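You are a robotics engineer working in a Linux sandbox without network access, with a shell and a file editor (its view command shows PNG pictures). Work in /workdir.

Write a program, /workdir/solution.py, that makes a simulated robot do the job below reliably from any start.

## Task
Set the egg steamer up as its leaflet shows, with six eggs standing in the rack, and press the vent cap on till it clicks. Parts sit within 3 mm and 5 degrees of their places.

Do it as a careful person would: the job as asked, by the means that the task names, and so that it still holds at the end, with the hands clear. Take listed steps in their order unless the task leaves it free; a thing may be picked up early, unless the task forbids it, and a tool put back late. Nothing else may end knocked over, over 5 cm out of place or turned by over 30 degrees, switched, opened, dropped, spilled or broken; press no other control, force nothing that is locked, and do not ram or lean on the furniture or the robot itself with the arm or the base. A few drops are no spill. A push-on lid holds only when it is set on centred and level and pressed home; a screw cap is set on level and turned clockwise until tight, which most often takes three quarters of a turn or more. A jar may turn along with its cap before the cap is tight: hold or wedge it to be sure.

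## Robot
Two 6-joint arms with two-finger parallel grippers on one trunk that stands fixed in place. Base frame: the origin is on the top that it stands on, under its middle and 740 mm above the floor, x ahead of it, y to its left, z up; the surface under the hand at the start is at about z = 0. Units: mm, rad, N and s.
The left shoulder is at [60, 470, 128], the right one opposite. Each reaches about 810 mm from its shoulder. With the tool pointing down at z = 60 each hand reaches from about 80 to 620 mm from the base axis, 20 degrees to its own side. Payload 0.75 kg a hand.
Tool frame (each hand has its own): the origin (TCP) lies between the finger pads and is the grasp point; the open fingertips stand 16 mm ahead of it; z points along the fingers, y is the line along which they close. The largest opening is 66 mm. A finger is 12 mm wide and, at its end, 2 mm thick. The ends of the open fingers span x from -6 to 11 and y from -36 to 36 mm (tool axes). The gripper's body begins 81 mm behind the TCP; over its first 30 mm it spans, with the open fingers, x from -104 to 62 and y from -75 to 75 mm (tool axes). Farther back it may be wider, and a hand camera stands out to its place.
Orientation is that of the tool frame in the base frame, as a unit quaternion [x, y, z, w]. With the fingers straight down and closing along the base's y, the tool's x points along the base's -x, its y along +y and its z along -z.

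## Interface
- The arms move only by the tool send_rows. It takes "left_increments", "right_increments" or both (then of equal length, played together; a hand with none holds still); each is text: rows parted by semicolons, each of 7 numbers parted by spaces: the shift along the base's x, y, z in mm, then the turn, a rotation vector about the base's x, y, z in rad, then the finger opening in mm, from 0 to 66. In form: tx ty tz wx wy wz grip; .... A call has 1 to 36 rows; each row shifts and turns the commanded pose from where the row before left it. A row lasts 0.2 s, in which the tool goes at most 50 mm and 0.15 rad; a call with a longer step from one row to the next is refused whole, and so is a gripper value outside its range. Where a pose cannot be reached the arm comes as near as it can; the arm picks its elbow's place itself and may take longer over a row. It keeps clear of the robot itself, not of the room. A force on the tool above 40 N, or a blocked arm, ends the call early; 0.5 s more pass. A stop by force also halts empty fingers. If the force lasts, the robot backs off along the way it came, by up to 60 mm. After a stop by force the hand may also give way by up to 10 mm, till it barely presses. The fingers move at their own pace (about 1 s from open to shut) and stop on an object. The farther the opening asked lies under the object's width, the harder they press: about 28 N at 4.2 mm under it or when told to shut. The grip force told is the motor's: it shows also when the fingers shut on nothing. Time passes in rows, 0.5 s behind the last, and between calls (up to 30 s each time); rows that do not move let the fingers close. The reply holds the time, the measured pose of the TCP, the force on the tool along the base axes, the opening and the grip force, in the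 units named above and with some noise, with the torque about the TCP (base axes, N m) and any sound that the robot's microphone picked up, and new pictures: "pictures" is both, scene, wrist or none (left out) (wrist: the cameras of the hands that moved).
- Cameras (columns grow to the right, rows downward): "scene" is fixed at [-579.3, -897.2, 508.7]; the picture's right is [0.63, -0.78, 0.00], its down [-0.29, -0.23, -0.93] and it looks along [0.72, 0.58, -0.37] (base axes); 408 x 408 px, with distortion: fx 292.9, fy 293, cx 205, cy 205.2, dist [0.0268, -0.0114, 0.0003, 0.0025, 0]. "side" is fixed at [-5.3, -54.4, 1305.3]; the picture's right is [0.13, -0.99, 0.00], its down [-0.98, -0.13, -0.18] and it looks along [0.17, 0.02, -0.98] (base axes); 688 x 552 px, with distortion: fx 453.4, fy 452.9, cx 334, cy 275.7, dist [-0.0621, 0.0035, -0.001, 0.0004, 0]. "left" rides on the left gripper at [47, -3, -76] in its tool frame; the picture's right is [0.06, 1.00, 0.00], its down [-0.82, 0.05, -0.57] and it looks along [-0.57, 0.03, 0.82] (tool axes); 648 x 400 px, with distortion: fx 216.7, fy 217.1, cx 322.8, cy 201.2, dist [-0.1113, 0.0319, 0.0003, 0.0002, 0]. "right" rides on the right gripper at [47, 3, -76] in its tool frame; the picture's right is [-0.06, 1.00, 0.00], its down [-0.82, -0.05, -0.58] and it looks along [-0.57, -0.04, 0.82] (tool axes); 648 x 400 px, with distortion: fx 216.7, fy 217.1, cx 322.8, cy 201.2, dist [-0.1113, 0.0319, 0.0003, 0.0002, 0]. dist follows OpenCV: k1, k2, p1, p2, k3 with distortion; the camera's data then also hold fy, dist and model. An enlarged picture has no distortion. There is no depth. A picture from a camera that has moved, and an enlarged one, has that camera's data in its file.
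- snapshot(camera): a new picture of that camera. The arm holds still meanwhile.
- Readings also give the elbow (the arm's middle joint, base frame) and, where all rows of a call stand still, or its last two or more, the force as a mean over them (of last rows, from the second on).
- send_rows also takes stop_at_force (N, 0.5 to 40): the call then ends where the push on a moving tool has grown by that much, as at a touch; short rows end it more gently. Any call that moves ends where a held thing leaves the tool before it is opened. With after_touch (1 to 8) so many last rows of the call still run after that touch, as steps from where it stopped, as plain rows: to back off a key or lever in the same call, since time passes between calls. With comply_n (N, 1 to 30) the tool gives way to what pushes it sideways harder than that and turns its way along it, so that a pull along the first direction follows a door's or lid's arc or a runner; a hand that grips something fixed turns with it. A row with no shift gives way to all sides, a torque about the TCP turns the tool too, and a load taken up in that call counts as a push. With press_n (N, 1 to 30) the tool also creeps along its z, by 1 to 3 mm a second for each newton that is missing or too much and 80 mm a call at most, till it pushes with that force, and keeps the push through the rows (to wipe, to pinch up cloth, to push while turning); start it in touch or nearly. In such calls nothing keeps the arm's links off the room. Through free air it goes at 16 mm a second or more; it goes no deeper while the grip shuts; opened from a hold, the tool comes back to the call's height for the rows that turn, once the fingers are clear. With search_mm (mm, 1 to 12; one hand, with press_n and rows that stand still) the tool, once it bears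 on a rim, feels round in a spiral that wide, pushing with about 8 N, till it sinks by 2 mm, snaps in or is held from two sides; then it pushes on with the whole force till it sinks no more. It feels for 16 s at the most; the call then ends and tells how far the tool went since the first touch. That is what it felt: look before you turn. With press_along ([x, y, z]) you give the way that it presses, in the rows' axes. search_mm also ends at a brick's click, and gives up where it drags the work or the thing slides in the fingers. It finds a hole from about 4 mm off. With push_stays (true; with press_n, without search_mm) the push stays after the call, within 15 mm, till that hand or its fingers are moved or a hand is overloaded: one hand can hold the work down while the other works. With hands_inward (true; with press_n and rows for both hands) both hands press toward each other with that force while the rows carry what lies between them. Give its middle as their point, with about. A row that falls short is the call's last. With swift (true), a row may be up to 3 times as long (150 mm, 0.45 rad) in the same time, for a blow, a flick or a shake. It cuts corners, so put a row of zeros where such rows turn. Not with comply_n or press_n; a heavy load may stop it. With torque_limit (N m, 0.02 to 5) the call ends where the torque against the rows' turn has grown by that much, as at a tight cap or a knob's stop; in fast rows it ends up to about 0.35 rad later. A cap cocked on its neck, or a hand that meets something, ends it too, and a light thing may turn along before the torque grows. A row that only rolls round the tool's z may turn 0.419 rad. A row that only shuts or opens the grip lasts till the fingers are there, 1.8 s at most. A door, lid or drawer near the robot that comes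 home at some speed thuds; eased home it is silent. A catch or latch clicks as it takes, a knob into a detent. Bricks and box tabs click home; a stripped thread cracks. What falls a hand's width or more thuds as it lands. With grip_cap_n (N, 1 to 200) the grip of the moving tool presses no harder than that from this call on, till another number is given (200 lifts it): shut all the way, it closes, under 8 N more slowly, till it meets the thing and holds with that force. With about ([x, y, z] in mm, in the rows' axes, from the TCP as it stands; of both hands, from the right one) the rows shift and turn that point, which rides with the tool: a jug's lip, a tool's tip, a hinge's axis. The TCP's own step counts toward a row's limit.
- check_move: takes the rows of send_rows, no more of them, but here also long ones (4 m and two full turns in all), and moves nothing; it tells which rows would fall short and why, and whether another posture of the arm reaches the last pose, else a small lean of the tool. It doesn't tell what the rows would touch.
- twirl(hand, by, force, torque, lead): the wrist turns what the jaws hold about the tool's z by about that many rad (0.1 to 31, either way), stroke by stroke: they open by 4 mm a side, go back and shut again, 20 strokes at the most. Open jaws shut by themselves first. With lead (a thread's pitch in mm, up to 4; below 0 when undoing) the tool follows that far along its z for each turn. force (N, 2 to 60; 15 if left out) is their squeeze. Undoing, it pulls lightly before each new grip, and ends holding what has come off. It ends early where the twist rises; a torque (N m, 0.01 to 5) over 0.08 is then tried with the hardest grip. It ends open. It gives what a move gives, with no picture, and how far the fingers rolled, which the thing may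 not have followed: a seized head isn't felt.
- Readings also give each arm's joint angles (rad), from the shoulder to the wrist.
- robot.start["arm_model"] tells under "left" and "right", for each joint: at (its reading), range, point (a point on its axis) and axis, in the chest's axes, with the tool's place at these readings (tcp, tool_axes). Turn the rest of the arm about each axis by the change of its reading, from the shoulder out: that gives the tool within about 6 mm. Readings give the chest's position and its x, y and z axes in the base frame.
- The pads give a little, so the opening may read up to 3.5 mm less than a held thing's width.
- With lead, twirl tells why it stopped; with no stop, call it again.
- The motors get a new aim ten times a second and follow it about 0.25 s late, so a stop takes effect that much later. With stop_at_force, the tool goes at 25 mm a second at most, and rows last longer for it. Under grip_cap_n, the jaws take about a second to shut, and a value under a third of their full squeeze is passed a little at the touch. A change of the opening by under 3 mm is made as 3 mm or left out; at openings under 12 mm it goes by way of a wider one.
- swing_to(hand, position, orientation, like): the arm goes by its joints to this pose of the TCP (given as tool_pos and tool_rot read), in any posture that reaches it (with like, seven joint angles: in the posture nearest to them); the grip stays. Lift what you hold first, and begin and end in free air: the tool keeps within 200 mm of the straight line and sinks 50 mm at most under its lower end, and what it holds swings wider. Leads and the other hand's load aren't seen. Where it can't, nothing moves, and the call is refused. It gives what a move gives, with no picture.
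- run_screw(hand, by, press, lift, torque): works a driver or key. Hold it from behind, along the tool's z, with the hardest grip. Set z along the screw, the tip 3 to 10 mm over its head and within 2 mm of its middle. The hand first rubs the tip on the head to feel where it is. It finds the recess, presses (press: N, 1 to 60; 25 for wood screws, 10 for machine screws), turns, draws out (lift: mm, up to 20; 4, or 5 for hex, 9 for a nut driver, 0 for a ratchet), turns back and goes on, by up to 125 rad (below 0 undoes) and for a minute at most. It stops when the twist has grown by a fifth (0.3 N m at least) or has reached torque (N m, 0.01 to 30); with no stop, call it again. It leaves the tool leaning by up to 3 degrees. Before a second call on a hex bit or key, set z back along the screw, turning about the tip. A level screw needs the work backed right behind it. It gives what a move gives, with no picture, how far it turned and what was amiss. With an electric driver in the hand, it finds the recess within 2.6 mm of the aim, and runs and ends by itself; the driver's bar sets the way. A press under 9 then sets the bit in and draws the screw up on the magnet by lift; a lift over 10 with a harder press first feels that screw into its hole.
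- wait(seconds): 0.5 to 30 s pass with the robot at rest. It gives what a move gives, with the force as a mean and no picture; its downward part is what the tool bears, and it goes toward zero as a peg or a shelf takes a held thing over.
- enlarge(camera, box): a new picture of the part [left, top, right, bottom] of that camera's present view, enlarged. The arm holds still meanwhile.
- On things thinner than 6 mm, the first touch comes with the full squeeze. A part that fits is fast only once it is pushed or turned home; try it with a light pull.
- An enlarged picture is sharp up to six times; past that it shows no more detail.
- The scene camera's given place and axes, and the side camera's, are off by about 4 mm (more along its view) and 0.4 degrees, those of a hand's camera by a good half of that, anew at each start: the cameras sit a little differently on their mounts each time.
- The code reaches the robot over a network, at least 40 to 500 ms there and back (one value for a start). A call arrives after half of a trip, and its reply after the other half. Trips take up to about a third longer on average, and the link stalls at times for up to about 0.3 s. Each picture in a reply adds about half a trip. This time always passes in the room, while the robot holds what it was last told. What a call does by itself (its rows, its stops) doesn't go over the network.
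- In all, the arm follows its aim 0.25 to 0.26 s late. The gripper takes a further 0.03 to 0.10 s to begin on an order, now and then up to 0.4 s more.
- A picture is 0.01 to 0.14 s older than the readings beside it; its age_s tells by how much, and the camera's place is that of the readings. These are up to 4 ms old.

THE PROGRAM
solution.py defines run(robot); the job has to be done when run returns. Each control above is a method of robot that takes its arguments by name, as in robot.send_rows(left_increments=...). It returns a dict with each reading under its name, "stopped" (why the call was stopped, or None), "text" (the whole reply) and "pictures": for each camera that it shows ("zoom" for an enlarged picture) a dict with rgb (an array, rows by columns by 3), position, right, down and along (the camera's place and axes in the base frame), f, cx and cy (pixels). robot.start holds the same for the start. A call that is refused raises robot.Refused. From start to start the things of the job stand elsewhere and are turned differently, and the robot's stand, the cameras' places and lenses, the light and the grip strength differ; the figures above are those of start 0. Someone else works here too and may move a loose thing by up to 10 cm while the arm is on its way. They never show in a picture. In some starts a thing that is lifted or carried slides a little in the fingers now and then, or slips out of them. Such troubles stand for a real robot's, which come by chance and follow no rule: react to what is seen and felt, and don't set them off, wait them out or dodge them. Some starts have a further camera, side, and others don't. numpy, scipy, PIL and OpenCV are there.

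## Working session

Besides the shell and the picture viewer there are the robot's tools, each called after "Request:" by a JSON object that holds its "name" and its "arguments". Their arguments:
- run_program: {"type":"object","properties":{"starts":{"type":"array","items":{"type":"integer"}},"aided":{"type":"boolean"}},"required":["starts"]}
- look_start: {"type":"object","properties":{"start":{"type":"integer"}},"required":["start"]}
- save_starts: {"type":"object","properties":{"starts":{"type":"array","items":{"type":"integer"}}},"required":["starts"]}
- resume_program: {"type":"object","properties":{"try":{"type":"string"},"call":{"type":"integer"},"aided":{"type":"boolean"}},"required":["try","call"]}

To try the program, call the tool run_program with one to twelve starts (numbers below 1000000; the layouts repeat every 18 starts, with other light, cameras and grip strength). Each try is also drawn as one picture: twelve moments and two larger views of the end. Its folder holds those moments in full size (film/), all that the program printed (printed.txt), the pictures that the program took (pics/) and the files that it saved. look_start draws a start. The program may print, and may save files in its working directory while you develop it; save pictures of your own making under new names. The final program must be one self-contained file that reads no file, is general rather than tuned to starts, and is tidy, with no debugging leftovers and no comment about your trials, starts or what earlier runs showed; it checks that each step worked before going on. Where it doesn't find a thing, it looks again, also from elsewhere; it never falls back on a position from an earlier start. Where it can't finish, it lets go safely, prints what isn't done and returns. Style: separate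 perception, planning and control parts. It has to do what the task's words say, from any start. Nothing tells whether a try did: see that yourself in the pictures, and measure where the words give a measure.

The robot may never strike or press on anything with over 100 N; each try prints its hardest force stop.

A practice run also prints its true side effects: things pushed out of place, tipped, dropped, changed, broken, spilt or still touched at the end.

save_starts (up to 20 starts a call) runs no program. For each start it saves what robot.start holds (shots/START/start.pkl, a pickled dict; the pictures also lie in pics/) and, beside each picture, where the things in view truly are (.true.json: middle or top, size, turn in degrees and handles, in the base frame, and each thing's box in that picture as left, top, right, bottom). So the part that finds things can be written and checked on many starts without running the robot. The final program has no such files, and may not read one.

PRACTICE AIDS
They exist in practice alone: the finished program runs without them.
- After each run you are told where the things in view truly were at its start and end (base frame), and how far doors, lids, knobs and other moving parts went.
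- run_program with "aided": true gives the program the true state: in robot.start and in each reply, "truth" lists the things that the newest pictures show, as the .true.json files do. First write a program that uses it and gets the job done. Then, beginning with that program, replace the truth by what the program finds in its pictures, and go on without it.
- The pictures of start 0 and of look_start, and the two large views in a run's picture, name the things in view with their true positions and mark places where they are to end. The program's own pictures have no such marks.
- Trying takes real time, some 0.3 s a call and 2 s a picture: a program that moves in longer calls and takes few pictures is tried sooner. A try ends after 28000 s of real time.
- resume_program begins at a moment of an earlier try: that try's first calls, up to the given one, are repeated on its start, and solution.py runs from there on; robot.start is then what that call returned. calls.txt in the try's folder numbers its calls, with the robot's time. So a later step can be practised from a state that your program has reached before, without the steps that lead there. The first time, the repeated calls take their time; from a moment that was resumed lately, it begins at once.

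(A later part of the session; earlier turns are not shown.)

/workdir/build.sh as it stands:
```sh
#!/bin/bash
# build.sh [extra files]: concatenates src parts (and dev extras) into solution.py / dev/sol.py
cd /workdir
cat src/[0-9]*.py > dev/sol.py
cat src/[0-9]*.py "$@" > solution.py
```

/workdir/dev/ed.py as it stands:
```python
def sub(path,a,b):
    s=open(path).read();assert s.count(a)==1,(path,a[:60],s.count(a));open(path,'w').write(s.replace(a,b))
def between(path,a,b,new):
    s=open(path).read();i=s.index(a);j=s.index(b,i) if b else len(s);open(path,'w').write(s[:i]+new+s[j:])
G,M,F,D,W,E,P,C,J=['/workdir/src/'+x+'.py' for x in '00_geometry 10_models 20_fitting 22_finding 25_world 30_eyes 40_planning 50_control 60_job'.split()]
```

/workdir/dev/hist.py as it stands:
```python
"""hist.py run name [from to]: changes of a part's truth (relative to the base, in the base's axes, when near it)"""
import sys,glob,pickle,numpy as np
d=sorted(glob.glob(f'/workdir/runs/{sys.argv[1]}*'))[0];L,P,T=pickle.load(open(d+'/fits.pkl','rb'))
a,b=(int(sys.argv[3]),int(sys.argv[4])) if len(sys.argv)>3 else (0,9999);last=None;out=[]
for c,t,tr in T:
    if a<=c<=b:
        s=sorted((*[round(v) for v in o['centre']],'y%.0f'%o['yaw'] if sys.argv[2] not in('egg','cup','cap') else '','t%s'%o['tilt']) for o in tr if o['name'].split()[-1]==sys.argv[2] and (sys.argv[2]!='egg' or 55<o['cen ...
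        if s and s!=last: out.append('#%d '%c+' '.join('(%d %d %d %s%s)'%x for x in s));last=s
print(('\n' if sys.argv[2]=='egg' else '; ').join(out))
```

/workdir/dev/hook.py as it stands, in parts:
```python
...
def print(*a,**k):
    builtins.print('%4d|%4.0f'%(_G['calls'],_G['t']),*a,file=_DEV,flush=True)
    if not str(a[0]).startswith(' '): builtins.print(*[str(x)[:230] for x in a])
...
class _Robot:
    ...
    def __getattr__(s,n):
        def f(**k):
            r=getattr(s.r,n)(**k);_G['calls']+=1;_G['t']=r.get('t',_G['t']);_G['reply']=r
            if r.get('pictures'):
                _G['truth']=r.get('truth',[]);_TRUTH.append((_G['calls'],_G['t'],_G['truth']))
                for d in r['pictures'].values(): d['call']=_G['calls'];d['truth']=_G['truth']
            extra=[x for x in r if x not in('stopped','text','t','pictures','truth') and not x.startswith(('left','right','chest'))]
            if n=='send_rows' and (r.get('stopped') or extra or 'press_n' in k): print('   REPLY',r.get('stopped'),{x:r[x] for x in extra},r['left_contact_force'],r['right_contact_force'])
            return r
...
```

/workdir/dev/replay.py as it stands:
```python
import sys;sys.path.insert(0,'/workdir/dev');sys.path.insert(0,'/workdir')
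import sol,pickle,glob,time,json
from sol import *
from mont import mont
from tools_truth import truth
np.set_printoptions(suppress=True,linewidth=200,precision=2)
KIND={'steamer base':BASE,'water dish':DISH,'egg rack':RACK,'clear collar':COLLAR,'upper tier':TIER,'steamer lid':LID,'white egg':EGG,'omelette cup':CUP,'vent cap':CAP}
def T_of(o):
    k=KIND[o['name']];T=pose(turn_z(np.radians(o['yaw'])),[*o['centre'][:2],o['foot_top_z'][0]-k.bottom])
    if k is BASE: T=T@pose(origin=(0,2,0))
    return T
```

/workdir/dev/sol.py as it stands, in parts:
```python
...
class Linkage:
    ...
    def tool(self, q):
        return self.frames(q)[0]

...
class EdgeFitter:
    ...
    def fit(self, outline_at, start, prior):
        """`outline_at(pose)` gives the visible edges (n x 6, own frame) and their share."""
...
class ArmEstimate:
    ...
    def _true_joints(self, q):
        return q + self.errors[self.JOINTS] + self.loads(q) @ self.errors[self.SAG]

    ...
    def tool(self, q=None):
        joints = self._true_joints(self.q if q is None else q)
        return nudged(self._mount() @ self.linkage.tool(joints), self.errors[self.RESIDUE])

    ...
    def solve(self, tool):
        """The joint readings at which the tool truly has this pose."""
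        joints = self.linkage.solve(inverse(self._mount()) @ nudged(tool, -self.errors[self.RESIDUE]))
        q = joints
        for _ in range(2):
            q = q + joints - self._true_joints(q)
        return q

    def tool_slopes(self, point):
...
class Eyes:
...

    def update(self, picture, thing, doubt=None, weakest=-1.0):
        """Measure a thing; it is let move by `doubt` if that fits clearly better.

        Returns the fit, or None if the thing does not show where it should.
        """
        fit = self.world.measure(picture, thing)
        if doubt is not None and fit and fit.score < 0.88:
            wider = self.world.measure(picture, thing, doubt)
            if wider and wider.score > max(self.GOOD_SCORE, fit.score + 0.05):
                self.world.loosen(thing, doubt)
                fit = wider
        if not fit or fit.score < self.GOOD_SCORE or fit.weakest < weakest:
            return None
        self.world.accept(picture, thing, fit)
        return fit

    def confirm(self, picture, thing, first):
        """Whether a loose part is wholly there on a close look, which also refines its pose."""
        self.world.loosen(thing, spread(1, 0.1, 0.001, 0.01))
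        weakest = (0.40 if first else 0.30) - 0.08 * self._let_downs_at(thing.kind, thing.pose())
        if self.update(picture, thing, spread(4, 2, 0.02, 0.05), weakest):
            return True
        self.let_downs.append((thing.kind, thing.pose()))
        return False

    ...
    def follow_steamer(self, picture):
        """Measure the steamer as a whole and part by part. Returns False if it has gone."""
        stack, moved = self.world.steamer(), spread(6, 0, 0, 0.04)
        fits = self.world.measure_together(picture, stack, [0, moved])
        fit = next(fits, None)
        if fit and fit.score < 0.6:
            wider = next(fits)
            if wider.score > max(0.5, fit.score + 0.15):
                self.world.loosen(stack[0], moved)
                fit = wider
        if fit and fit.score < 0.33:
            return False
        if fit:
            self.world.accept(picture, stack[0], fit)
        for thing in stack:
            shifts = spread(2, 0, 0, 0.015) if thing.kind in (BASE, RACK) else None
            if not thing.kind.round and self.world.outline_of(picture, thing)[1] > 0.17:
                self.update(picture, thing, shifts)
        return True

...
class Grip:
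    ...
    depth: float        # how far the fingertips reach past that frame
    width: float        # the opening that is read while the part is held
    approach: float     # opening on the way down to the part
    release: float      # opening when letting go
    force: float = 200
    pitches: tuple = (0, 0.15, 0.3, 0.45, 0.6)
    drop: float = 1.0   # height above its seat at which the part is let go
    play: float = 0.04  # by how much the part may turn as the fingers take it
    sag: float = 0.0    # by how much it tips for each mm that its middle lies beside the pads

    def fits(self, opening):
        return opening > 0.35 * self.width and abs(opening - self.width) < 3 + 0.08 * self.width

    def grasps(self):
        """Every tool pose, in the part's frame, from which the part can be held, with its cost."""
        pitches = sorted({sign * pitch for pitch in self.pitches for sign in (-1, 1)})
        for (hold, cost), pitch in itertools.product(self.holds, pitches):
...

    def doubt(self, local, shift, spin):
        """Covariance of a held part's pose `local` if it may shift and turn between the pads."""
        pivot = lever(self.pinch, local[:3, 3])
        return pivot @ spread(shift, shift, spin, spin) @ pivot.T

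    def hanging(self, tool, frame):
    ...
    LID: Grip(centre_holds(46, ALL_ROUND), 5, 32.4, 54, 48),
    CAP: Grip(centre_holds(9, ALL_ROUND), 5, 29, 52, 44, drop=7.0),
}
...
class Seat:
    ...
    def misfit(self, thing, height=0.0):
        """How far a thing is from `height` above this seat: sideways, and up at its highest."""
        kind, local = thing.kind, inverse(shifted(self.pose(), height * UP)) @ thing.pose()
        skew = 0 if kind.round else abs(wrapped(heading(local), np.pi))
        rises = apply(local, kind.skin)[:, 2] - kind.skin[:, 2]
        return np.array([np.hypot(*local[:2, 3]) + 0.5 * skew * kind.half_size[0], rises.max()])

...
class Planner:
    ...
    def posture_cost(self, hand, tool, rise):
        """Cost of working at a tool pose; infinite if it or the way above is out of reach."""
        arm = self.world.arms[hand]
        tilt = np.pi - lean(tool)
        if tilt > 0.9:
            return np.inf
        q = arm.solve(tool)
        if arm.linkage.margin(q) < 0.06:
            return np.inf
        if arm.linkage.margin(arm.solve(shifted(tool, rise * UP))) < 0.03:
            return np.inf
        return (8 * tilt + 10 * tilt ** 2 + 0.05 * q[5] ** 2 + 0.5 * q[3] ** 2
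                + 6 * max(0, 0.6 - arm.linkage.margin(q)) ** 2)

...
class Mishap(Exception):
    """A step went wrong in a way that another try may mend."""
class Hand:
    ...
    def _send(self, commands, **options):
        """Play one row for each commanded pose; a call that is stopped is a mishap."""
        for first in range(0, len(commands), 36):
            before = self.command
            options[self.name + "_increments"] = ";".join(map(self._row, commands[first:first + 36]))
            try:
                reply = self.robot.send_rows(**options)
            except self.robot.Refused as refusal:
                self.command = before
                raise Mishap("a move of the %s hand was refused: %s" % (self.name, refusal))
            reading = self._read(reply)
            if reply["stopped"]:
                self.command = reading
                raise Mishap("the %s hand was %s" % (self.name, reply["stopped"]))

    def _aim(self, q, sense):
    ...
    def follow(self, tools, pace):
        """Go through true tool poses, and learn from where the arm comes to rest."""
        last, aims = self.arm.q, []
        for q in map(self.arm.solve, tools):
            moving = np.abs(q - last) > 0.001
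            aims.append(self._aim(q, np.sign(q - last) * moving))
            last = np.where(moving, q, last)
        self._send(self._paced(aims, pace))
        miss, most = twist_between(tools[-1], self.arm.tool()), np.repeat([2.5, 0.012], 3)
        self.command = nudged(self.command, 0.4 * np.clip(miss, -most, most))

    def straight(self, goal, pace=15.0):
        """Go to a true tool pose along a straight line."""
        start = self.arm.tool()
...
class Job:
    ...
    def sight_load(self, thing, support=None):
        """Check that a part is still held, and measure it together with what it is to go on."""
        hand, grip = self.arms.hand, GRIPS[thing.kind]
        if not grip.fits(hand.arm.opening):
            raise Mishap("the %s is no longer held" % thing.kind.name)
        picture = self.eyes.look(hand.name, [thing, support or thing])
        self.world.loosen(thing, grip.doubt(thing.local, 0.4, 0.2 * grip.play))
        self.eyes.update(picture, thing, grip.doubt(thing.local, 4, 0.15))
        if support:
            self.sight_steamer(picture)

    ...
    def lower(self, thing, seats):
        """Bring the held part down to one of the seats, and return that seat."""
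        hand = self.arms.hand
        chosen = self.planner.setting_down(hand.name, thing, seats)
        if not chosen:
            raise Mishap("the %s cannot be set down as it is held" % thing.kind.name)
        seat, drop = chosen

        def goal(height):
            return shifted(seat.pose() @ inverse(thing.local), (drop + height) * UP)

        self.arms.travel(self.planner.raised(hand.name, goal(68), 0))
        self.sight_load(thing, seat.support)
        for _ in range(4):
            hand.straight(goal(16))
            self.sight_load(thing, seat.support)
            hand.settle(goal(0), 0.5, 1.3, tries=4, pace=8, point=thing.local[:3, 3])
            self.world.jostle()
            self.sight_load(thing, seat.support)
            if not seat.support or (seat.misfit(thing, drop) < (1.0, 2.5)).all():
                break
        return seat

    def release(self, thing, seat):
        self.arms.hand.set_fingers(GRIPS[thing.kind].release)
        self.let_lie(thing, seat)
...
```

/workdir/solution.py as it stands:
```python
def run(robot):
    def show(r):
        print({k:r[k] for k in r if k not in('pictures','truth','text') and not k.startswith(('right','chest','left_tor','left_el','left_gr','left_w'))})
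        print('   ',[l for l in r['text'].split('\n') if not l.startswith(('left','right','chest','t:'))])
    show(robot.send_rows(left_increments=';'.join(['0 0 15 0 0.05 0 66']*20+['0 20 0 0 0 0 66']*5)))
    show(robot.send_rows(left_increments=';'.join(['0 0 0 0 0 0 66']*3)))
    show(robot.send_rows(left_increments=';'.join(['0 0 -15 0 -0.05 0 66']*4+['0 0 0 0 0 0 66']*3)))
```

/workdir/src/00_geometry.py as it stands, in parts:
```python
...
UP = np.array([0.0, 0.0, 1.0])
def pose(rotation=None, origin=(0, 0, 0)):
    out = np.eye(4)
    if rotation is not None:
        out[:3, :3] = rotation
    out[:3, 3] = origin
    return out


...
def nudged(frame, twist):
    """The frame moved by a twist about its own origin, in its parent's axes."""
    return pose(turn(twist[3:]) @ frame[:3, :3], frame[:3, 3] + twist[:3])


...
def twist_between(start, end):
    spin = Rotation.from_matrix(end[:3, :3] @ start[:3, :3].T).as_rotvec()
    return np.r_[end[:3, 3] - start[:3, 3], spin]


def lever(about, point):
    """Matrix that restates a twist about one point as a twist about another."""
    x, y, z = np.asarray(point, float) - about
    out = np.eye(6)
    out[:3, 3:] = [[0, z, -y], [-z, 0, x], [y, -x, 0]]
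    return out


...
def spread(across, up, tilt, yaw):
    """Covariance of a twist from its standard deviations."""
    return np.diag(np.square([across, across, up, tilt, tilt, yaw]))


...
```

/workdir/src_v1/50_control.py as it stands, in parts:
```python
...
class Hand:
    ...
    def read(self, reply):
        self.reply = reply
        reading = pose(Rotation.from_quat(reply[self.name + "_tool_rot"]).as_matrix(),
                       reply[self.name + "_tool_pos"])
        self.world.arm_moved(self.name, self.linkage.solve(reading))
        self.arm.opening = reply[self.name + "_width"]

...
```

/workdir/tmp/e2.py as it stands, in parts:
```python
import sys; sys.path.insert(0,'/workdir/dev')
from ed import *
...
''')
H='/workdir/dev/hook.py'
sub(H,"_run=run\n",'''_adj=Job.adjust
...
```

Request:
{"name": "run_program", "arguments": {"starts": [10], "aided": true}}

```text
start 10: the program ran to its end; ended at 5 s after 3 calls; force stops 0; side effects: none; picture: runs/026_start10/film.png
truly, at the start (base frame, mm): steamer base middle [243.0, 9.0, 26.0], turned 176.0 degrees; water dish middle [177.0, 214.0, 10.0], turned 87.0 degrees; egg rack middle [377.0, 225.0, 17.0], turned -103.0 degrees; clear collar middle [178.0, -212.0, 30.0], turned 1.0 degrees; upper tier middle [500.0, -364.0, 18.0], turned -20.0 degrees; omelette cup middle [277.0, -339.0, 13.0], turned -57.0 degrees; omelette cup middle [278.0, -483.0, 13.0], turned -52.0 degrees; steamer lid middle [450.0, -69.0, 32.0], turned -90.0 degrees; white egg middle [290.0, 443.0, 36.0], turned -2.0 degrees; white egg middle [349.0, 441.0, 36.0], turned -2.0 degrees; white egg middle [98.0, 327.0, 22.0], turned 41.0 degrees; white egg middle [287.0, 385.0, 36.0], turned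 -2.0 degrees; white egg middle [175.0, 394.0, 28.0], turned 15.0 degrees; white egg middle [414.0, 524.0, 28.0], turned -94.0 degrees; vent cap middle [202.0, -430.0, 8.0], turned 99.0 degrees; wooden egg stand middle [348.0, 412.0, 11.0], turned -2.0 degrees
truly, at the end (base frame, mm): steamer base middle [243.0, 9.0, 26.0], turned 176.0 degrees; water dish middle [177.0, 214.0, 10.0], turned 87.0 degrees; egg rack middle [377.0, 225.0, 17.0], turned -103.0 degrees; clear collar middle [178.0, -212.0, 30.0], turned 1.0 degrees; upper tier middle [500.0, -364.0, 18.0], turned -20.0 degrees; omelette cup middle [277.0, -339.0, 13.0], turned -57.0 degrees; omelette cup middle [278.0, -483.0, 13.0], turned -52.0 degrees; steamer lid middle [450.0, -69.0, 32.0], turned -90.0 degrees; white egg middle [290.0, 443.0, 36.0], turned -2.0 degrees; white egg middle [349.0, 441.0, 36.0], turned -2.0 degrees; white egg middle [98.0, 327.0, 22.0], turned 41.0 degrees; white egg middle [287.0, 385.0, 36.0], turned -2.0 degrees; white egg middle [175.0, 394.0, 28.0], turned 15.0 degrees; white egg middle [414.0, 524.0, 28.0], turned -94.0 degrees; vent cap middle [202.0, -430.0, 8.0], turned 99.0 degrees; wooden egg stand middle [348.0, 412.0, 11.0], turned -2.0 degrees
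{'stopped': None, 't': 1.7, 'left_tool_pos': [321.5, 143.5, 317.2], 'left_tool_rot': [0.003, 0.994, 0.005, -0.105], 'left_contact_force': [-10.2, 10.7, -10.4], 'left_joint angles': [0.826, 0.435, 0.0, 0.66, 0.183, 2.19, 0.913], 'left hand out of reach, approached as far as the arm can': 'row 5 (row 5: joint 5 at its end (1 is at the shoulder); short by 13.0 mm and 0.035 rad)', "left joints allow a turn about the tool's z of": [3.84, -2.094]}
    []
{'stopped': None, 't': 2.9, 'left_tool_pos': [321.8, 143.5, 317.4], 'left_tool_rot': [0.003, 0.994, 0.005, -0.105], 'left_contact_force': [-9.9, 9.9, -9.5], 'left_mean force': [-9.99, 10.46, -9.94], 'left_joint angles': [0.824, 0.436, 0.0, 0.656, 0.183, 2.192, 0.913], "left joints allow a turn about the tool's z of": [3.84, -2.094]}
    []
{'stopped': None, 't': 4.8, 'left_tool_pos': [324.4, 141.6, 251.2], 'left_tool_rot': [0.005, 1.0, 0.01, -0.014], 'left_contact_force': [8.3, -10.1, 5.9], 'left_mean force': [8.49, -10.58, 4.64], 'left_joint angles': [0.888, 0.25, 0.0, 1.164, 0.01, 1.761, 0.881], "left joints allow a turn about the tool's z of": [3.84, -2.094]}
    []
```

```bash
cd /workdir && dev/lg 025_start5 30 64 "dish|settle|misfit|fingers" | grep -v "wide" | cut -c1-130; python dev/hist.py 025_start5 "water dish" 30 66
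```

```text
 30 fingers (0, 200) 1.4 32.6
 32 #32 left dish held sc 0.89 wk 0.64 seen 0.34 [0.2 -1.2 0.4] [-0.5 -0.1 0]
 32 -> dish | err [-7.5 -2.4 -0.6] lean 1 tt 1 ye 0.2
 34 #34 left dish held sc 0.82 wk 0.58 seen 0.34 [-0.2 0 0.1] [0.1 0.1 0.1]
 34 -> dish | err [-6.7 -2.4 -0.6] lean 0 tt 0 ye 0.7
 36 #36 left dish held sc 0.80 wk 0.60 seen 0.34 [0 0 0] [0 0 0]
 36 -> dish | err [-7.5 -2.6 -0.4] lean 0 tt 0 ye 0.2
 40 settle 0.5/1.3 calls 4 [-0.3 0.8 -0.1] [-0.1 0.1 0.1] F [0.3, -3.5, 1.8]
 41 #41 left dish held sc 0.84 wk 0.59 seen 0.34 [-0.1 0 0] [0 0 0]
 41 -> dish | err [-8.1 -2 -0.1] lean 0 tt 0 ye 0.3
 41 misfit dish [1.4 -0.5] [-1.3 0 15.9]
 43 #43 left dish held sc 0.80 wk 0.61 seen 0.34 [0 -0.1 0] [0 0 0]
 43 -> dish | err [-7.1 -1.1 -1.1] lean 0 tt 0 ye 0.4
 47 settle 0.5/1.3 calls 4 [0.6 -0.6 0.7] [0 0 0] F [-0.2, -1.1, 2.4]
 48 #48 left dish held sc 0.83 wk 0.56 seen 0.34 [0 -0.1 0] [0 0 0]
 48 -> dish | err [-23.2 -3.2 5.4] lean 7 tt 0 ye 0.3
 48 misfit dish [14.3 13.8] [1.1 -14.3 23.3]
 50 #50 left dish held sc 0.50 wk 0.30 seen 0.32 [-0.4 0.3 -0.1] [-0.3 0 0.1]
 50 -> dish | err [-23.2 -2.8 6.8] lean 0 tt 7 ye 0.3
 54 settle 0.5/1.3 calls 4 [-0.3 -1.4 2.6] [-0.3 -0.1 -0.1] F [-0.3, -1.5, 6.8]
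 55 #55 left dish held sc 0.46 wk 0.38 seen 0.33 [-1.3 -0.1 -0.4] [0.1 0.6 0.2]
 55 -> dish | err [-13.3 -0.8 0.4] lean 7 tt 2 ye -3.2
 55 misfit dish [14.4 13.3] [0.8 11.8 21.1]
 57 #57 left dish held sc 0.27 wk 0.23 seen 0.33 [-1.3 0.2 -1.9] [-0.3 1.5 0.4]
 57 -> dish | err [-19.1 -2.5 2.7] lean 3 tt 8 ye -2.5
 59 settle 0.5/1.3 calls 2 [0.4 0.1 0.2] [0 -0.1 0.3] F [-0.8, -2.3, 5.3]
 60 #60 left dish held sc 0.28 wk 0.24 seen 0.32 [-1.3 -0.2 0.1] [-0.4 1.4 0.4]
 60 -> dish | err [-17.8 -1.5 2.3] lean 9 tt 0 ye -2.5
 60 misfit dish [4.8 17.7] [0 4.6 24]
 61 fingers (13,) 13.3 0.0
 64 #64 left dish sc 0.24 wk 0.18 seen 0.74 [0.9 3.3 -0.2] [1 -0.1 -0.4]
 64 #64 left dish sc 0.24 wk 0.18 seen 0.74 [0.9 3.3 -0.2] [1 -0.1 -0.4]
 64 -> dish | err [-5.8 -0.9 2.7] lean 5 tt 14 ye -0.1
 64 OFF dish [0.4 -15.1 14.4] [17.1 19.8] lean 5.2 yaw 2.7
 64 Trying again, as the dish is not in its place.
```

```bash
cd /workdir && dev/lg 025_start5 415 493 "cap|settle|misfit|fingers|PRESS|-> lid" | grep -v "wide\|right vent" | cut -c1-130; python dev/hist.py 025_start5 "vent cap" 420 494
```

```text
 415 -> vent cap | err [-4.2 -0.1 -0.7] lean 0 tt 0 ye 0.0
 416 settle 1.2/1.5 calls 1 [-0.7 0.1 1.4] [-0.1 0.1 0] F [-0.2, 1.2, 3.5]
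 417 fingers (0, 200) 28.3 33.2
 419 -> vent cap | err [-3.7 -0.1 -1.3] lean 0 tt 0 ye 0.0
 421 -> vent cap | err [-4.2 2.7 -0.2] lean 7 tt 1 ye 0.0
 421 -> lid | err [-6.7 0.4 -0.9] lean 0 tt 0 ye 0.2
 423 -> vent cap | err [-5.7 2 -0.1] lean 10 tt 6 ye 0.0
 423 -> lid | err [-6.8 0.5 -1.2] lean 0 tt 0 ye 0.2
 427 settle 0.5/1.3 calls 4 [-0.3 -0.5 1.4] [0 0 -0.1] F [1.1, 6.1, 3.0]
 428 -> vent cap | err [-6.3 2.5 -0.6] lean 6 tt 16 ye 0.0
 428 -> lid | err [-7.6 1.3 -1.3] lean 0 tt 0 ye 0.2
 428 misfit vent cap [2.1 2.8] [1.2 1.7 8.4]
 430 -> vent cap | err [-6.5 2.5 -1.1] lean 3 tt 21 ye 0.0
 430 -> lid | err [-7.5 1.2 -1.4] lean 0 tt 0 ye 0.2
 434 settle 0.5/1.3 calls 4 [-2.7 0.8 0] [0.1 0.2 0.4] F [-0.9, 8.7, 3.3]
 435 -> vent cap | err [-6.3 3.3 0.5] lean 6 tt 23 ye 0.0
 435 -> lid | err [-7.4 2.9 -1.4] lean 0 tt 0 ye 0.2
 435 misfit vent cap [2.3 2.1] [1.9 1.4 7.5]
 437 -> vent cap | err [-6.6 2.9 -0.9] lean 12 tt 19 ye 0.0
 437 -> lid | err [-6.4 2.8 -1.4] lean 0 tt 0 ye 0.3
 441 settle 0.5/1.3 calls 4 [-0.4 0.8 0.2] [-0.1 0.3 -0.1] F [-1.5, -1.2, 2.9]
 442 -> vent cap | err [-6.7 2.8 -1] lean 1 tt 19 ye 0.0
 442 -> lid | err [-8 1.9 -1.4] lean 0 tt 0 ye 0.3
 442 misfit vent cap [2 0.4] [0.9 1.9 7.1]
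 444 -> vent cap | err [-7.4 2.4 -0.7] lean 1 tt 20 ye 0.0
 444 -> lid | err [-7 1.9 -1.4] lean 0 tt 0 ye 0.3
 448 settle 0.5/1.3 calls 4 [1.2 -0.3 5.2] [0.5 -0.2 -0.3] F [-0.7, 1.2, 8.1]
 449 -> vent cap | err [-6.6 2.7 -1.2] lean 1 tt 21 ye 0.0
 449 -> lid | err [-7.7 1 -1.4] lean 0 tt 0 ye 0.3
 449 misfit vent cap [0.6 5.2] [-0.4 -0.4 12]
 459 PRESS False calls 10 [-1.2 1.9 -10] [0.5 -0.5 -0.1]
 460 fingers (44,) 44.3 0.1
 463 -> lid | err [-7.3 0.4 -1.3] lean 0 tt 0 ye 0.2
 463 -> lid | err [-7.3 0.5 -1.3] lean 0 tt 0 ye 0.2
 463 -> vent cap | err [-6.6 1.2 -3.1] lean 1 tt 0 ye 0.0
 463 OFF vent cap [0.6 -0.5 -0.9] [0.7 -0.8] lean 0.3 yaw 0.0
 463 Trying again, as the vent cap is not in its place.
 464 PLAN vent cap [276 4 159] right cost 5.7 tilt 0.14 
 466 -> vent cap | err [-6.2 1.4 -3.6] lean 1 tt 0 ye 0.0
 467 fingers (52,) 52.0 0.0
 469 -> vent cap | err [-5.9 1.4 -3.2] lean 1 tt 0 ye 0.0
 470 settle 1.2/1.5 calls 1 [0.2 0.4 -0.5] [-0.3 0.1 -0.2] F [5.0, 11.1, 1.9]
 471 fingers (0, 200) 28.3 32.5
 473 -> vent cap | err [-5.4 2.4 -4] lean 0 tt 0 ye 0.0
 475 -> vent cap | err [-5.2 2.5 -3.9] lean 0 tt 0 ye 0.0
 475 -> lid | err [-7.4 0.5 -1.3] lean 0 tt 0 ye 0.2
 477 -> vent cap | err [-5.7 2.3 -3.5] lean 0 tt 0 ye 0.0
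 477 -> lid | err [-7.3 0.5 -1.3] lean 0 tt 0 ye 0.2
 480 settle 0.5/1.3 calls 3 [0.1 -0.2 0.9] [-0.2 0 -0.3] F [5.7, 13.1, 3.6]
 481 -> vent cap | err [-6.1 1.4 -4.1] lean 1 tt 0 ye 0.0
 481 -> lid | err [-7.3 0.5 -1.3] lean 0 tt 0 ye 0.2
 481 misfit vent cap [0.3 1] [-0.3 0.1 8]
 489 PRESS True calls 8 [-1.5 -2.9 -2.5] [1.1 -0.4 0]
 490 fingers (44,) 44.3 0.1
 493 -> lid | err [-5.3 1.4 -1.3] lean 0 tt 0 ye 0.3
 493 -> lid | err [-5.9 1.6 -0.6] lean 0 tt 0 ye 0.6
 493 -> vent cap | err [-5.8 1.7 -2.1] lean 0 tt 0 ye 0.0
 493 SEATED vent cap [0.2 -0.1 -1.4] [0.2 -1.3] lean 0.4 yaw 0.0
 493 The is set up and its vent cap has clicked.
```

```bash
cd /workdir && dev/lg 025_start5 43 50 "left dish|JOINT" | cut -c1-130;  dev/lg 025_start5 412 431 "right vent" | cut -c1-130; python dev/show.py 025_start5 43 48 419 421
```

```text
 48 #48 JOINT 1 sc 0.96 wk 0.80 [0.1 -0.1 -0.3] [0 0.1 0]
 412 #412 right vent cap sc 0.89 wk 0.83 seen 1.00 [0.7 -0.6 -1] [0 0 0]
 415 #415 right vent cap sc 0.88 wk 0.83 seen 1.00 [0.2 0.1 -1.1] [-0.1 0 0]
 415 #415 right vent cap wide sc 0.90 wk 0.84 seen 1.00 [0.2 0.2 -1.7] [-0.2 -0.1 0]
 419 #419 right vent cap held sc 0.91 wk 0.80 seen 0.57 [0 -0.2 -0.6] [-0.3 0 0]
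 421 #421 right vent cap held sc 0.79 wk 0.68 seen 0.57 [-0.1 0 0] [0 -0.1 0]
 421 #421 right vent cap held wide sc 0.88 wk 0.75 seen 0.61 [0.9 0.9 3.8] [0.5 7 -0.2]
 423 #423 right vent cap held sc 0.91 wk 0.78 seen 0.59 [-2.2 0.5 -0.1] [2.5 9.1 0.6]
 428 #428 right vent cap held sc 0.93 wk 0.84 seen 0.56 [-0.9 1.1 0.1] [4.2 3.6 0.2]
 430 #430 right vent cap held sc 0.87 wk 0.77 seen 0.62 [0 -0.1 0] [-0.1 0.2 0]
 430 #430 right vent cap held wide sc 0.93 wk 0.82 seen 0.59 [-0.6 0.6 0.3] [2.3 2.4 0]
```

View /workdir/tmp/m0.png

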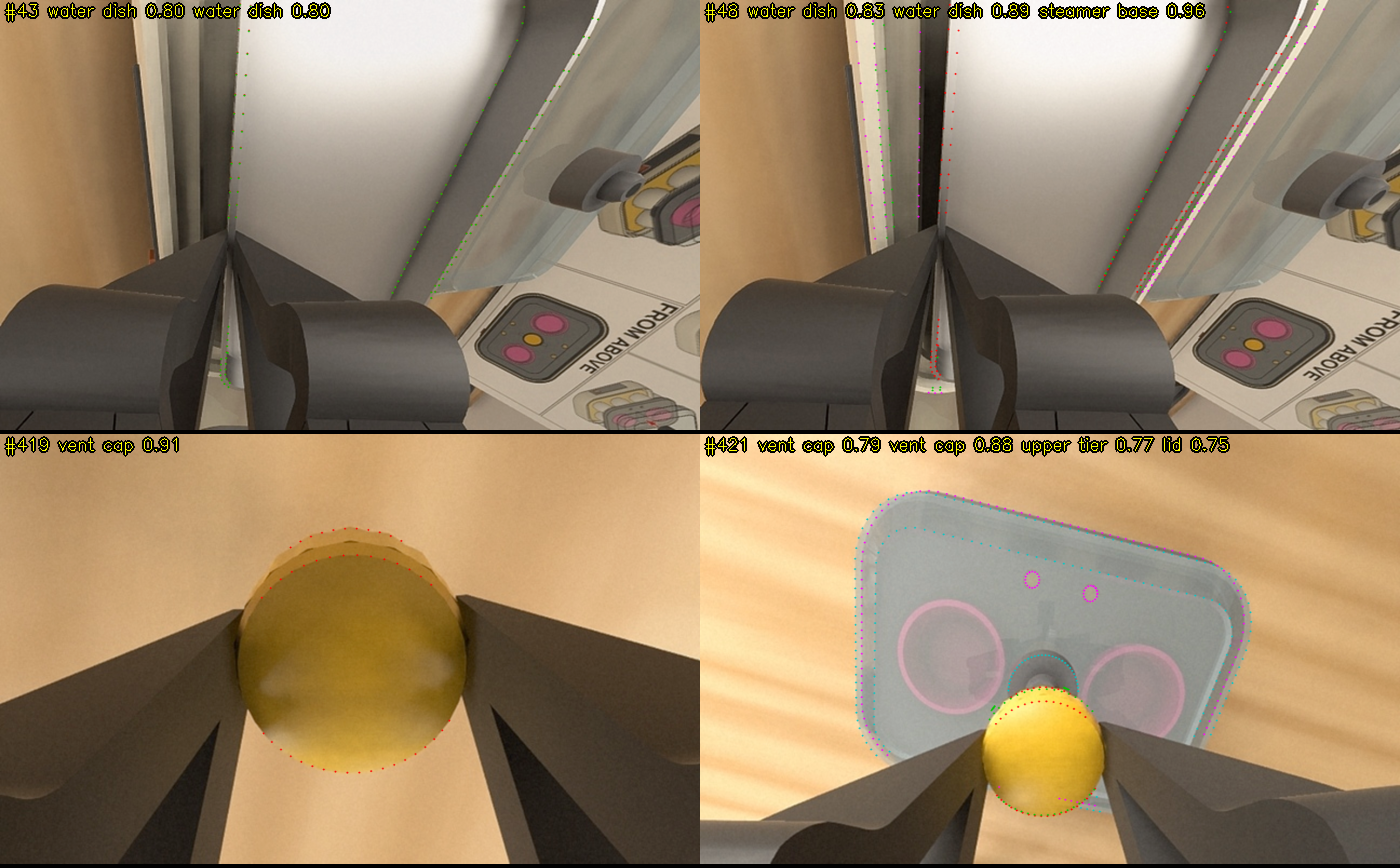

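```bash
cd /workdir && cat > dev/wide.py <<'EOF'
import re,glob,sys
for f in sorted(glob.glob('runs/*/dev.txt')):
    if int(f[5:8])<int(sys.argv[1]): continue
    L=open(f).read().split('\n')
    for i,l in enumerate(L):
        m=re.search(r'#(\d+) (\w+) (.*?) wide sc ([\d.]+) wk [\d.]+ seen [\d.]+ (.*)',l)
        p=re.search(r'#(\d+) (\w+) (.*?) sc ([\d.]+) wk [\d.]+ seen [\d.]+ (.*)',L[i-1]) if m else None
        if m and p and float(m[4])>max(.45,float(p[4])+.05) and int(m[1])<(int(sys.argv[2]) if len(sys.argv)>2 else 9999):
            print(re.sub(r' +',' ',' '.join([f[5:-8],m[1],m[3],p[4],m[4],m[5],L[i+1].split('|')[-1][:60]])))
EOF
python dev/wide.py 22 240; python dev/wide.py 25 | awk '$2>=240'
```

```text
023_start10 100 upper tier 0.63 0.77 [-1.3 0.5 2.9] [-1.2 0.2 -0.3] err [ 0.7 -0.2 2. ] lean 1 true tilt 0 yawerr 0.0
023_start10 109 upper tier 0.70 0.77 [-0.7 0. 1.2] [-0.7 0.3 0.1] err [1.1 0.7 1.1] lean 1 true tilt 0 yawerr -0.5
023_start10 118 upper tier held 0.64 0.75 [-0.2 -0. 0.1] [0.1 1.1 0.2] err [1.4 0.4 1.6] lean 1 true tilt 1 yawerr -0.4
023_start10 128 clear collar 0.56 0.65 [0.6 1.6 3. ] [ 0.3 -0.2 -0.5] err [1.8 1. 1. ] lean 1 true tilt 0 yawerr -0.1
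023_start10 166 upper tier held 0.63 0.75 [-0.3 -0.1 0.1] [-0.2 0.9 0.1] err [0.8 0. 1.1] lean 0 true tilt 0 yawerr -0.0
023_start10 235 clear collar 0.57 0.66 [-0. 0.6 2.3] [ 0.1 0.1 -0.7] err [1.3 0.3 1.1] lean 1 true tilt 0 yawerr -1.0
023_start3 81 water dish held 0.68 0.74 [-1.2 -0. -1.5] [-0.3 -2.8 -0.8] err [ 1.1 -0.6 -2.5] lean 3 true tilt 1 yawerr -0.8
023_start3 129 steamer base 0.55 0.62 [-4.7 1.2 0.9] [ 0. -0.1 -0.5] err [ 0.8 0.5 -0.8] lean 0 true tilt 0 yawerr -0.5
023_start3 131 steamer base 0.61 0.88 [ 3.8 -4.1 1.3] [-0. -0.3 -0.1] err [ 4.3 -3.7 -0.8] lean 0 true tilt 0 yawerr -0.6
024_start10 166 egg 0.37 0.72 [ 1.1 -2.6 0.5] [-24.3 8.9 27.8] 355 #166 left egg wide sc 0.68 wk 0.59 seen 1.00 [ 1.
024_start10 166 egg 0.31 0.97 [ 1.2 -0.2 0.8] [ 0. 0.9 27. ] 355 #166 left egg wide sc 0.97 wk 0.92 seen 1.00 [1.1
024_start10 173 egg held 0.83 0.92 [ 0.4 -4.6 -0.8] [ 9.5 3.7 -1.7] err [ 1.9 -0.7 0.4] lean 87 true tilt 90 yawerr 0.0
024_start10 234 egg rack 0.48 0.65 [-2. -4.6 -0.1] [-0. -0. 0.1] err [-1.3 -4.7 0.2] lean 0 true tilt 0 yawerr -0.3
024_start10 234 clear collar 0.41 0.53 [-5.2 -3.2 2. ] [-1.7 -1. -1. ] err [-4.2 0.1 -4.1] lean 2 true tilt 2 yawerr -1.3
024_start3 50 water dish held 0.75 0.81 [-1.6 0.2 -0.5] [-0.3 -2. -0.6] err [-1.8 -0.6 -1.2] lean 2 true tilt 1 yawerr -0.9
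025_start10 167 egg 0.37 0.65 [ 1. -2.9 -0.8] [-14.5 -2.1 25. ] 359 #167 left egg wide sc 0.70 wk 0.62 seen 1.00 [ 0.
025_start10 167 egg 0.33 0.97 [0.9 0.1 0.2] [-1.1 8.7 27.5] 359 #167 left egg wide sc 0.96 wk 0.91 seen 1.00 [ 0.
025_start5 48 water dish held 0.83 0.89 [-14.7 -1.4 5.8] [ 0.4 -7.5 -0. ] err [-23.2 -3.2 5.4] lean 7 true tilt 0 yawerr 0.3
025_start5 55 water dish held 0.46 0.61 [12.2 1.3 1.9] [-1.7 -6.7 -3.2] err [-13.3 -0.8 0.4] lean 7 true tilt 2 yawerr -3.2
025_start5 57 water dish held 0.27 0.62 [-6.3 -1.5 -1.9] [-2.6 -1.3 0. ] err [-19.1 -2.5 2.7] lean 3 true tilt 8 yawerr -2.5
025_start5 60 water dish held 0.28 0.70 [4.2 0.2 7.3] [-1.7 -8.4 0.2] err [-17.8 -1.5 2.3] lean 9 true tilt 0 yawerr -2.5
025_start5 64 water dish 0.24 0.58 [15.1 1.3 14.4] [-0.1 -5.2 2.7] err [-5.8 -0.9 2.7] lean 5 true tilt 14 yawerr -0.1
025_start5 74 water dish 0.43 0.55 [-1.8 1. 0.2] [ 0.3 -4.1 -0.5] err [-7.9 -1.3 1.7] lean 10 true tilt 14 yawerr -0.1
025_start5 77 water dish 0.61 0.73 [ 1.5 -1.4 -1.9] [ 1. -2.8 0.1] err [-6.9 -3. -0.1] lean 13 true tilt 14 yawerr 0.0
025_start5 421 vent cap held 0.79 0.88 [0.9 0.9 3.8] [ 0.5 7. -0.2] err [-4.2 2.7 -0.2] lean 7 true tilt 1 yawerr 0.0
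025_start5 430 vent cap held 0.87 0.93 [-0.6 0.6 0.3] [ 2.3 2.4 -0. ] err [-6.5 2.5 -1.1] lean 3 true tilt 21 yawerr 0.0
025_start5 435 vent cap held 0.76 0.87 [1.6 0.3 0.9] [ 0.9 -6.4 -0.4] err [-6.3 3.3 0.5] lean 6 true tilt 23 yawerr 0.0
025_start5 437 vent cap held 0.77 0.86 [-1.2 -2.8 -1.1] [-10.1 3.9 -2.5] err [-6.6 2.9 -0.9] lean 12 true tilt 19 yawerr 0.0
025_start5 493 lid 0.80 0.89 [-0.6 0.4 0.7] [ 0.4 -0.2 0.4] err [-5.9 1.6 -0.6] lean 0 true tilt 0 yawerr 0.6
```

```bash
cd /workdir && cat > tmp/e3.py <<'EOF'
import sys; sys.path.insert(0,'/workdir/dev')
from ed import *
sub(W,'''        """The joint readings at which the tool truly has this pose."""''','''        """The joint readings at which the tool truly has this pose, as far as the joints go."""''')
sub(W,'''            q = q + joints - self._true_joints(q)
        return q
''','''            q = q + joints - self._true_joints(q)
        return np.clip(q, *(self.linkage.limits + (0.04, -0.04)).T)
''')
sub(P,'rise * UP))) < 0.03:','rise * UP))) < 0.05:')
sub(C,'''            if reply["stopped"]:
                self.command = reading
                raise Mishap("the %s hand was %s" % (self.name, reply["stopped"]))
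''','''            if reply["stopped"] or "out of reach" in reply["text"] or "short by" in reply["text"]:
                self.command = reading
                raise Mishap("the %s hand was %s" % (self.name, reply["stopped"] or "out of reach"))
''')
sub(C,'''"""Play one row for each commanded pose; a call that is stopped is a mishap."""''','''"""Play one row for each commanded pose; a call that ends early is a mishap."""''')
sub(C,'''        self.command = nudged(self.command, 0.4 * np.clip(miss, -most, most))
''','''        self.command = nudged(self.command, 0.4 * np.clip(miss, -most, most))
        if np.abs(twist_between(self.arm.tool(q), self.arm.tool()) / most).max() > 8:
            raise Mishap("the %s hand did not get where it was sent" % self.name)
''')
sub(C,'''        miss, most = twist_between(tools[-1], self.arm.tool()), np.repeat([2.5, 0.012], 3)
''','''        miss, most = twist_between(self.arm.tool(q), self.arm.tool()), np.repeat([2.5, 0.012], 3)
''')
sub(C,'''        if np.abs(twist_between(self.arm.tool(q), self.arm.tool()) / most).max() > 8:''','''        if np.abs(miss / most).max() > 8:''')
sub(E,'''    def update(self, picture, thing, doubt=None, weakest=-1.0):
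        """Measure a thing; it is let move by `doubt` if that fits clearly better.
''','''    def update(self, picture, thing, doubt=None, gain=0.05, weakest=-1.0):
        """Measure a thing; it is let move by `doubt` if that raises the score by `gain`.
''')
sub(E,'''            if wider and wider.score > max(self.GOOD_SCORE, fit.score + 0.05):
''','''            needed = fit.score + min(gain, (1 - fit.score) / 2)
            if wider and wider.score > max(self.GOOD_SCORE, needed):
''')
sub(E,'spread(4, 2, 0.02, 0.05), weakest)','spread(4, 2, 0.02, 0.05), weakest=weakest)')
sub(E,'self.update(picture, thing, shifts)','self.update(picture, thing, shifts, gain=0.12)')
sub(P,'''    def doubt(self, local, shift, spin):
        """Covariance of a held part's pose `local` if it may shift and turn between the pads."""
        pivot = lever(self.pinch, local[:3, 3])
        return pivot @ spread(shift, shift, spin, spin) @ pivot.T
''','''    def doubt(self, local, shift, spin, across=1.0):
        """Covariance of a held part's pose `local` if it may shift and turn between the pads.

        Against the pads it gives only by the share `across` of what it does along them.
        """
        sigmas = np.array([shift, shift * across, shift, spin * across, spin, spin * across])
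        pivot = lever(self.pinch, local[:3, 3]) * sigmas
        return pivot @ pivot.T
''')
sub(P,'''    sag: float = 0.0 ''','''    slip: float = 0.15  # by how much it may turn if it slips
    sag: float = 0.0 ''')
sub(P,'5, 29, 52, 44, drop=7.0)','5, 29, 52, 44, drop=7.0, play=0.01, slip=0.02)')
sub(J,'self.eyes.update(picture, thing, grip.doubt(thing.local, 4, 0.15))','self.eyes.update(picture, thing, grip.doubt(thing.local, 4, grip.slip, across=0.12), gain=0.15)')
sub(J,'''            if not seat.support or (seat.misfit(thing, drop) < (1.0, 2.5)).all():
                break
        return seat
''','''            if not seat.support or (seat.misfit(thing, drop) < (1.0, 2.5)).all():
                return seat
        if (seat.misfit(thing, drop) > (3.0, 6.0)).any():
            raise Mishap("the %s could not be brought over its place" % thing.kind.name)
        return seat
''')
H='/workdir/dev/hook.py'
sub(H,"and not x.startswith(('left','right','chest'))]","and not x.startswith(('left_','right_','chest','left joints','right joints'))]")
EOF
python tmp/e3.py; ./build.sh dev/hook.py; python -c "import ast;ast.parse(open('solution.py').read())"; grep -n "def lever" -A8 src/00_geometry.py
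```

```text
74:def lever(about, point):
75-    """Matrix that restates a twist about one point as a twist about another."""
76-    x, y, z = np.asarray(point, float) - about
77-    out = np.eye(6)
78-    out[:3, 3:] = [[0, z, -y], [-z, 0, x], [y, -x, 0]]
79-    return out
80-
81-
82-def in_parent_axes(frame):
```

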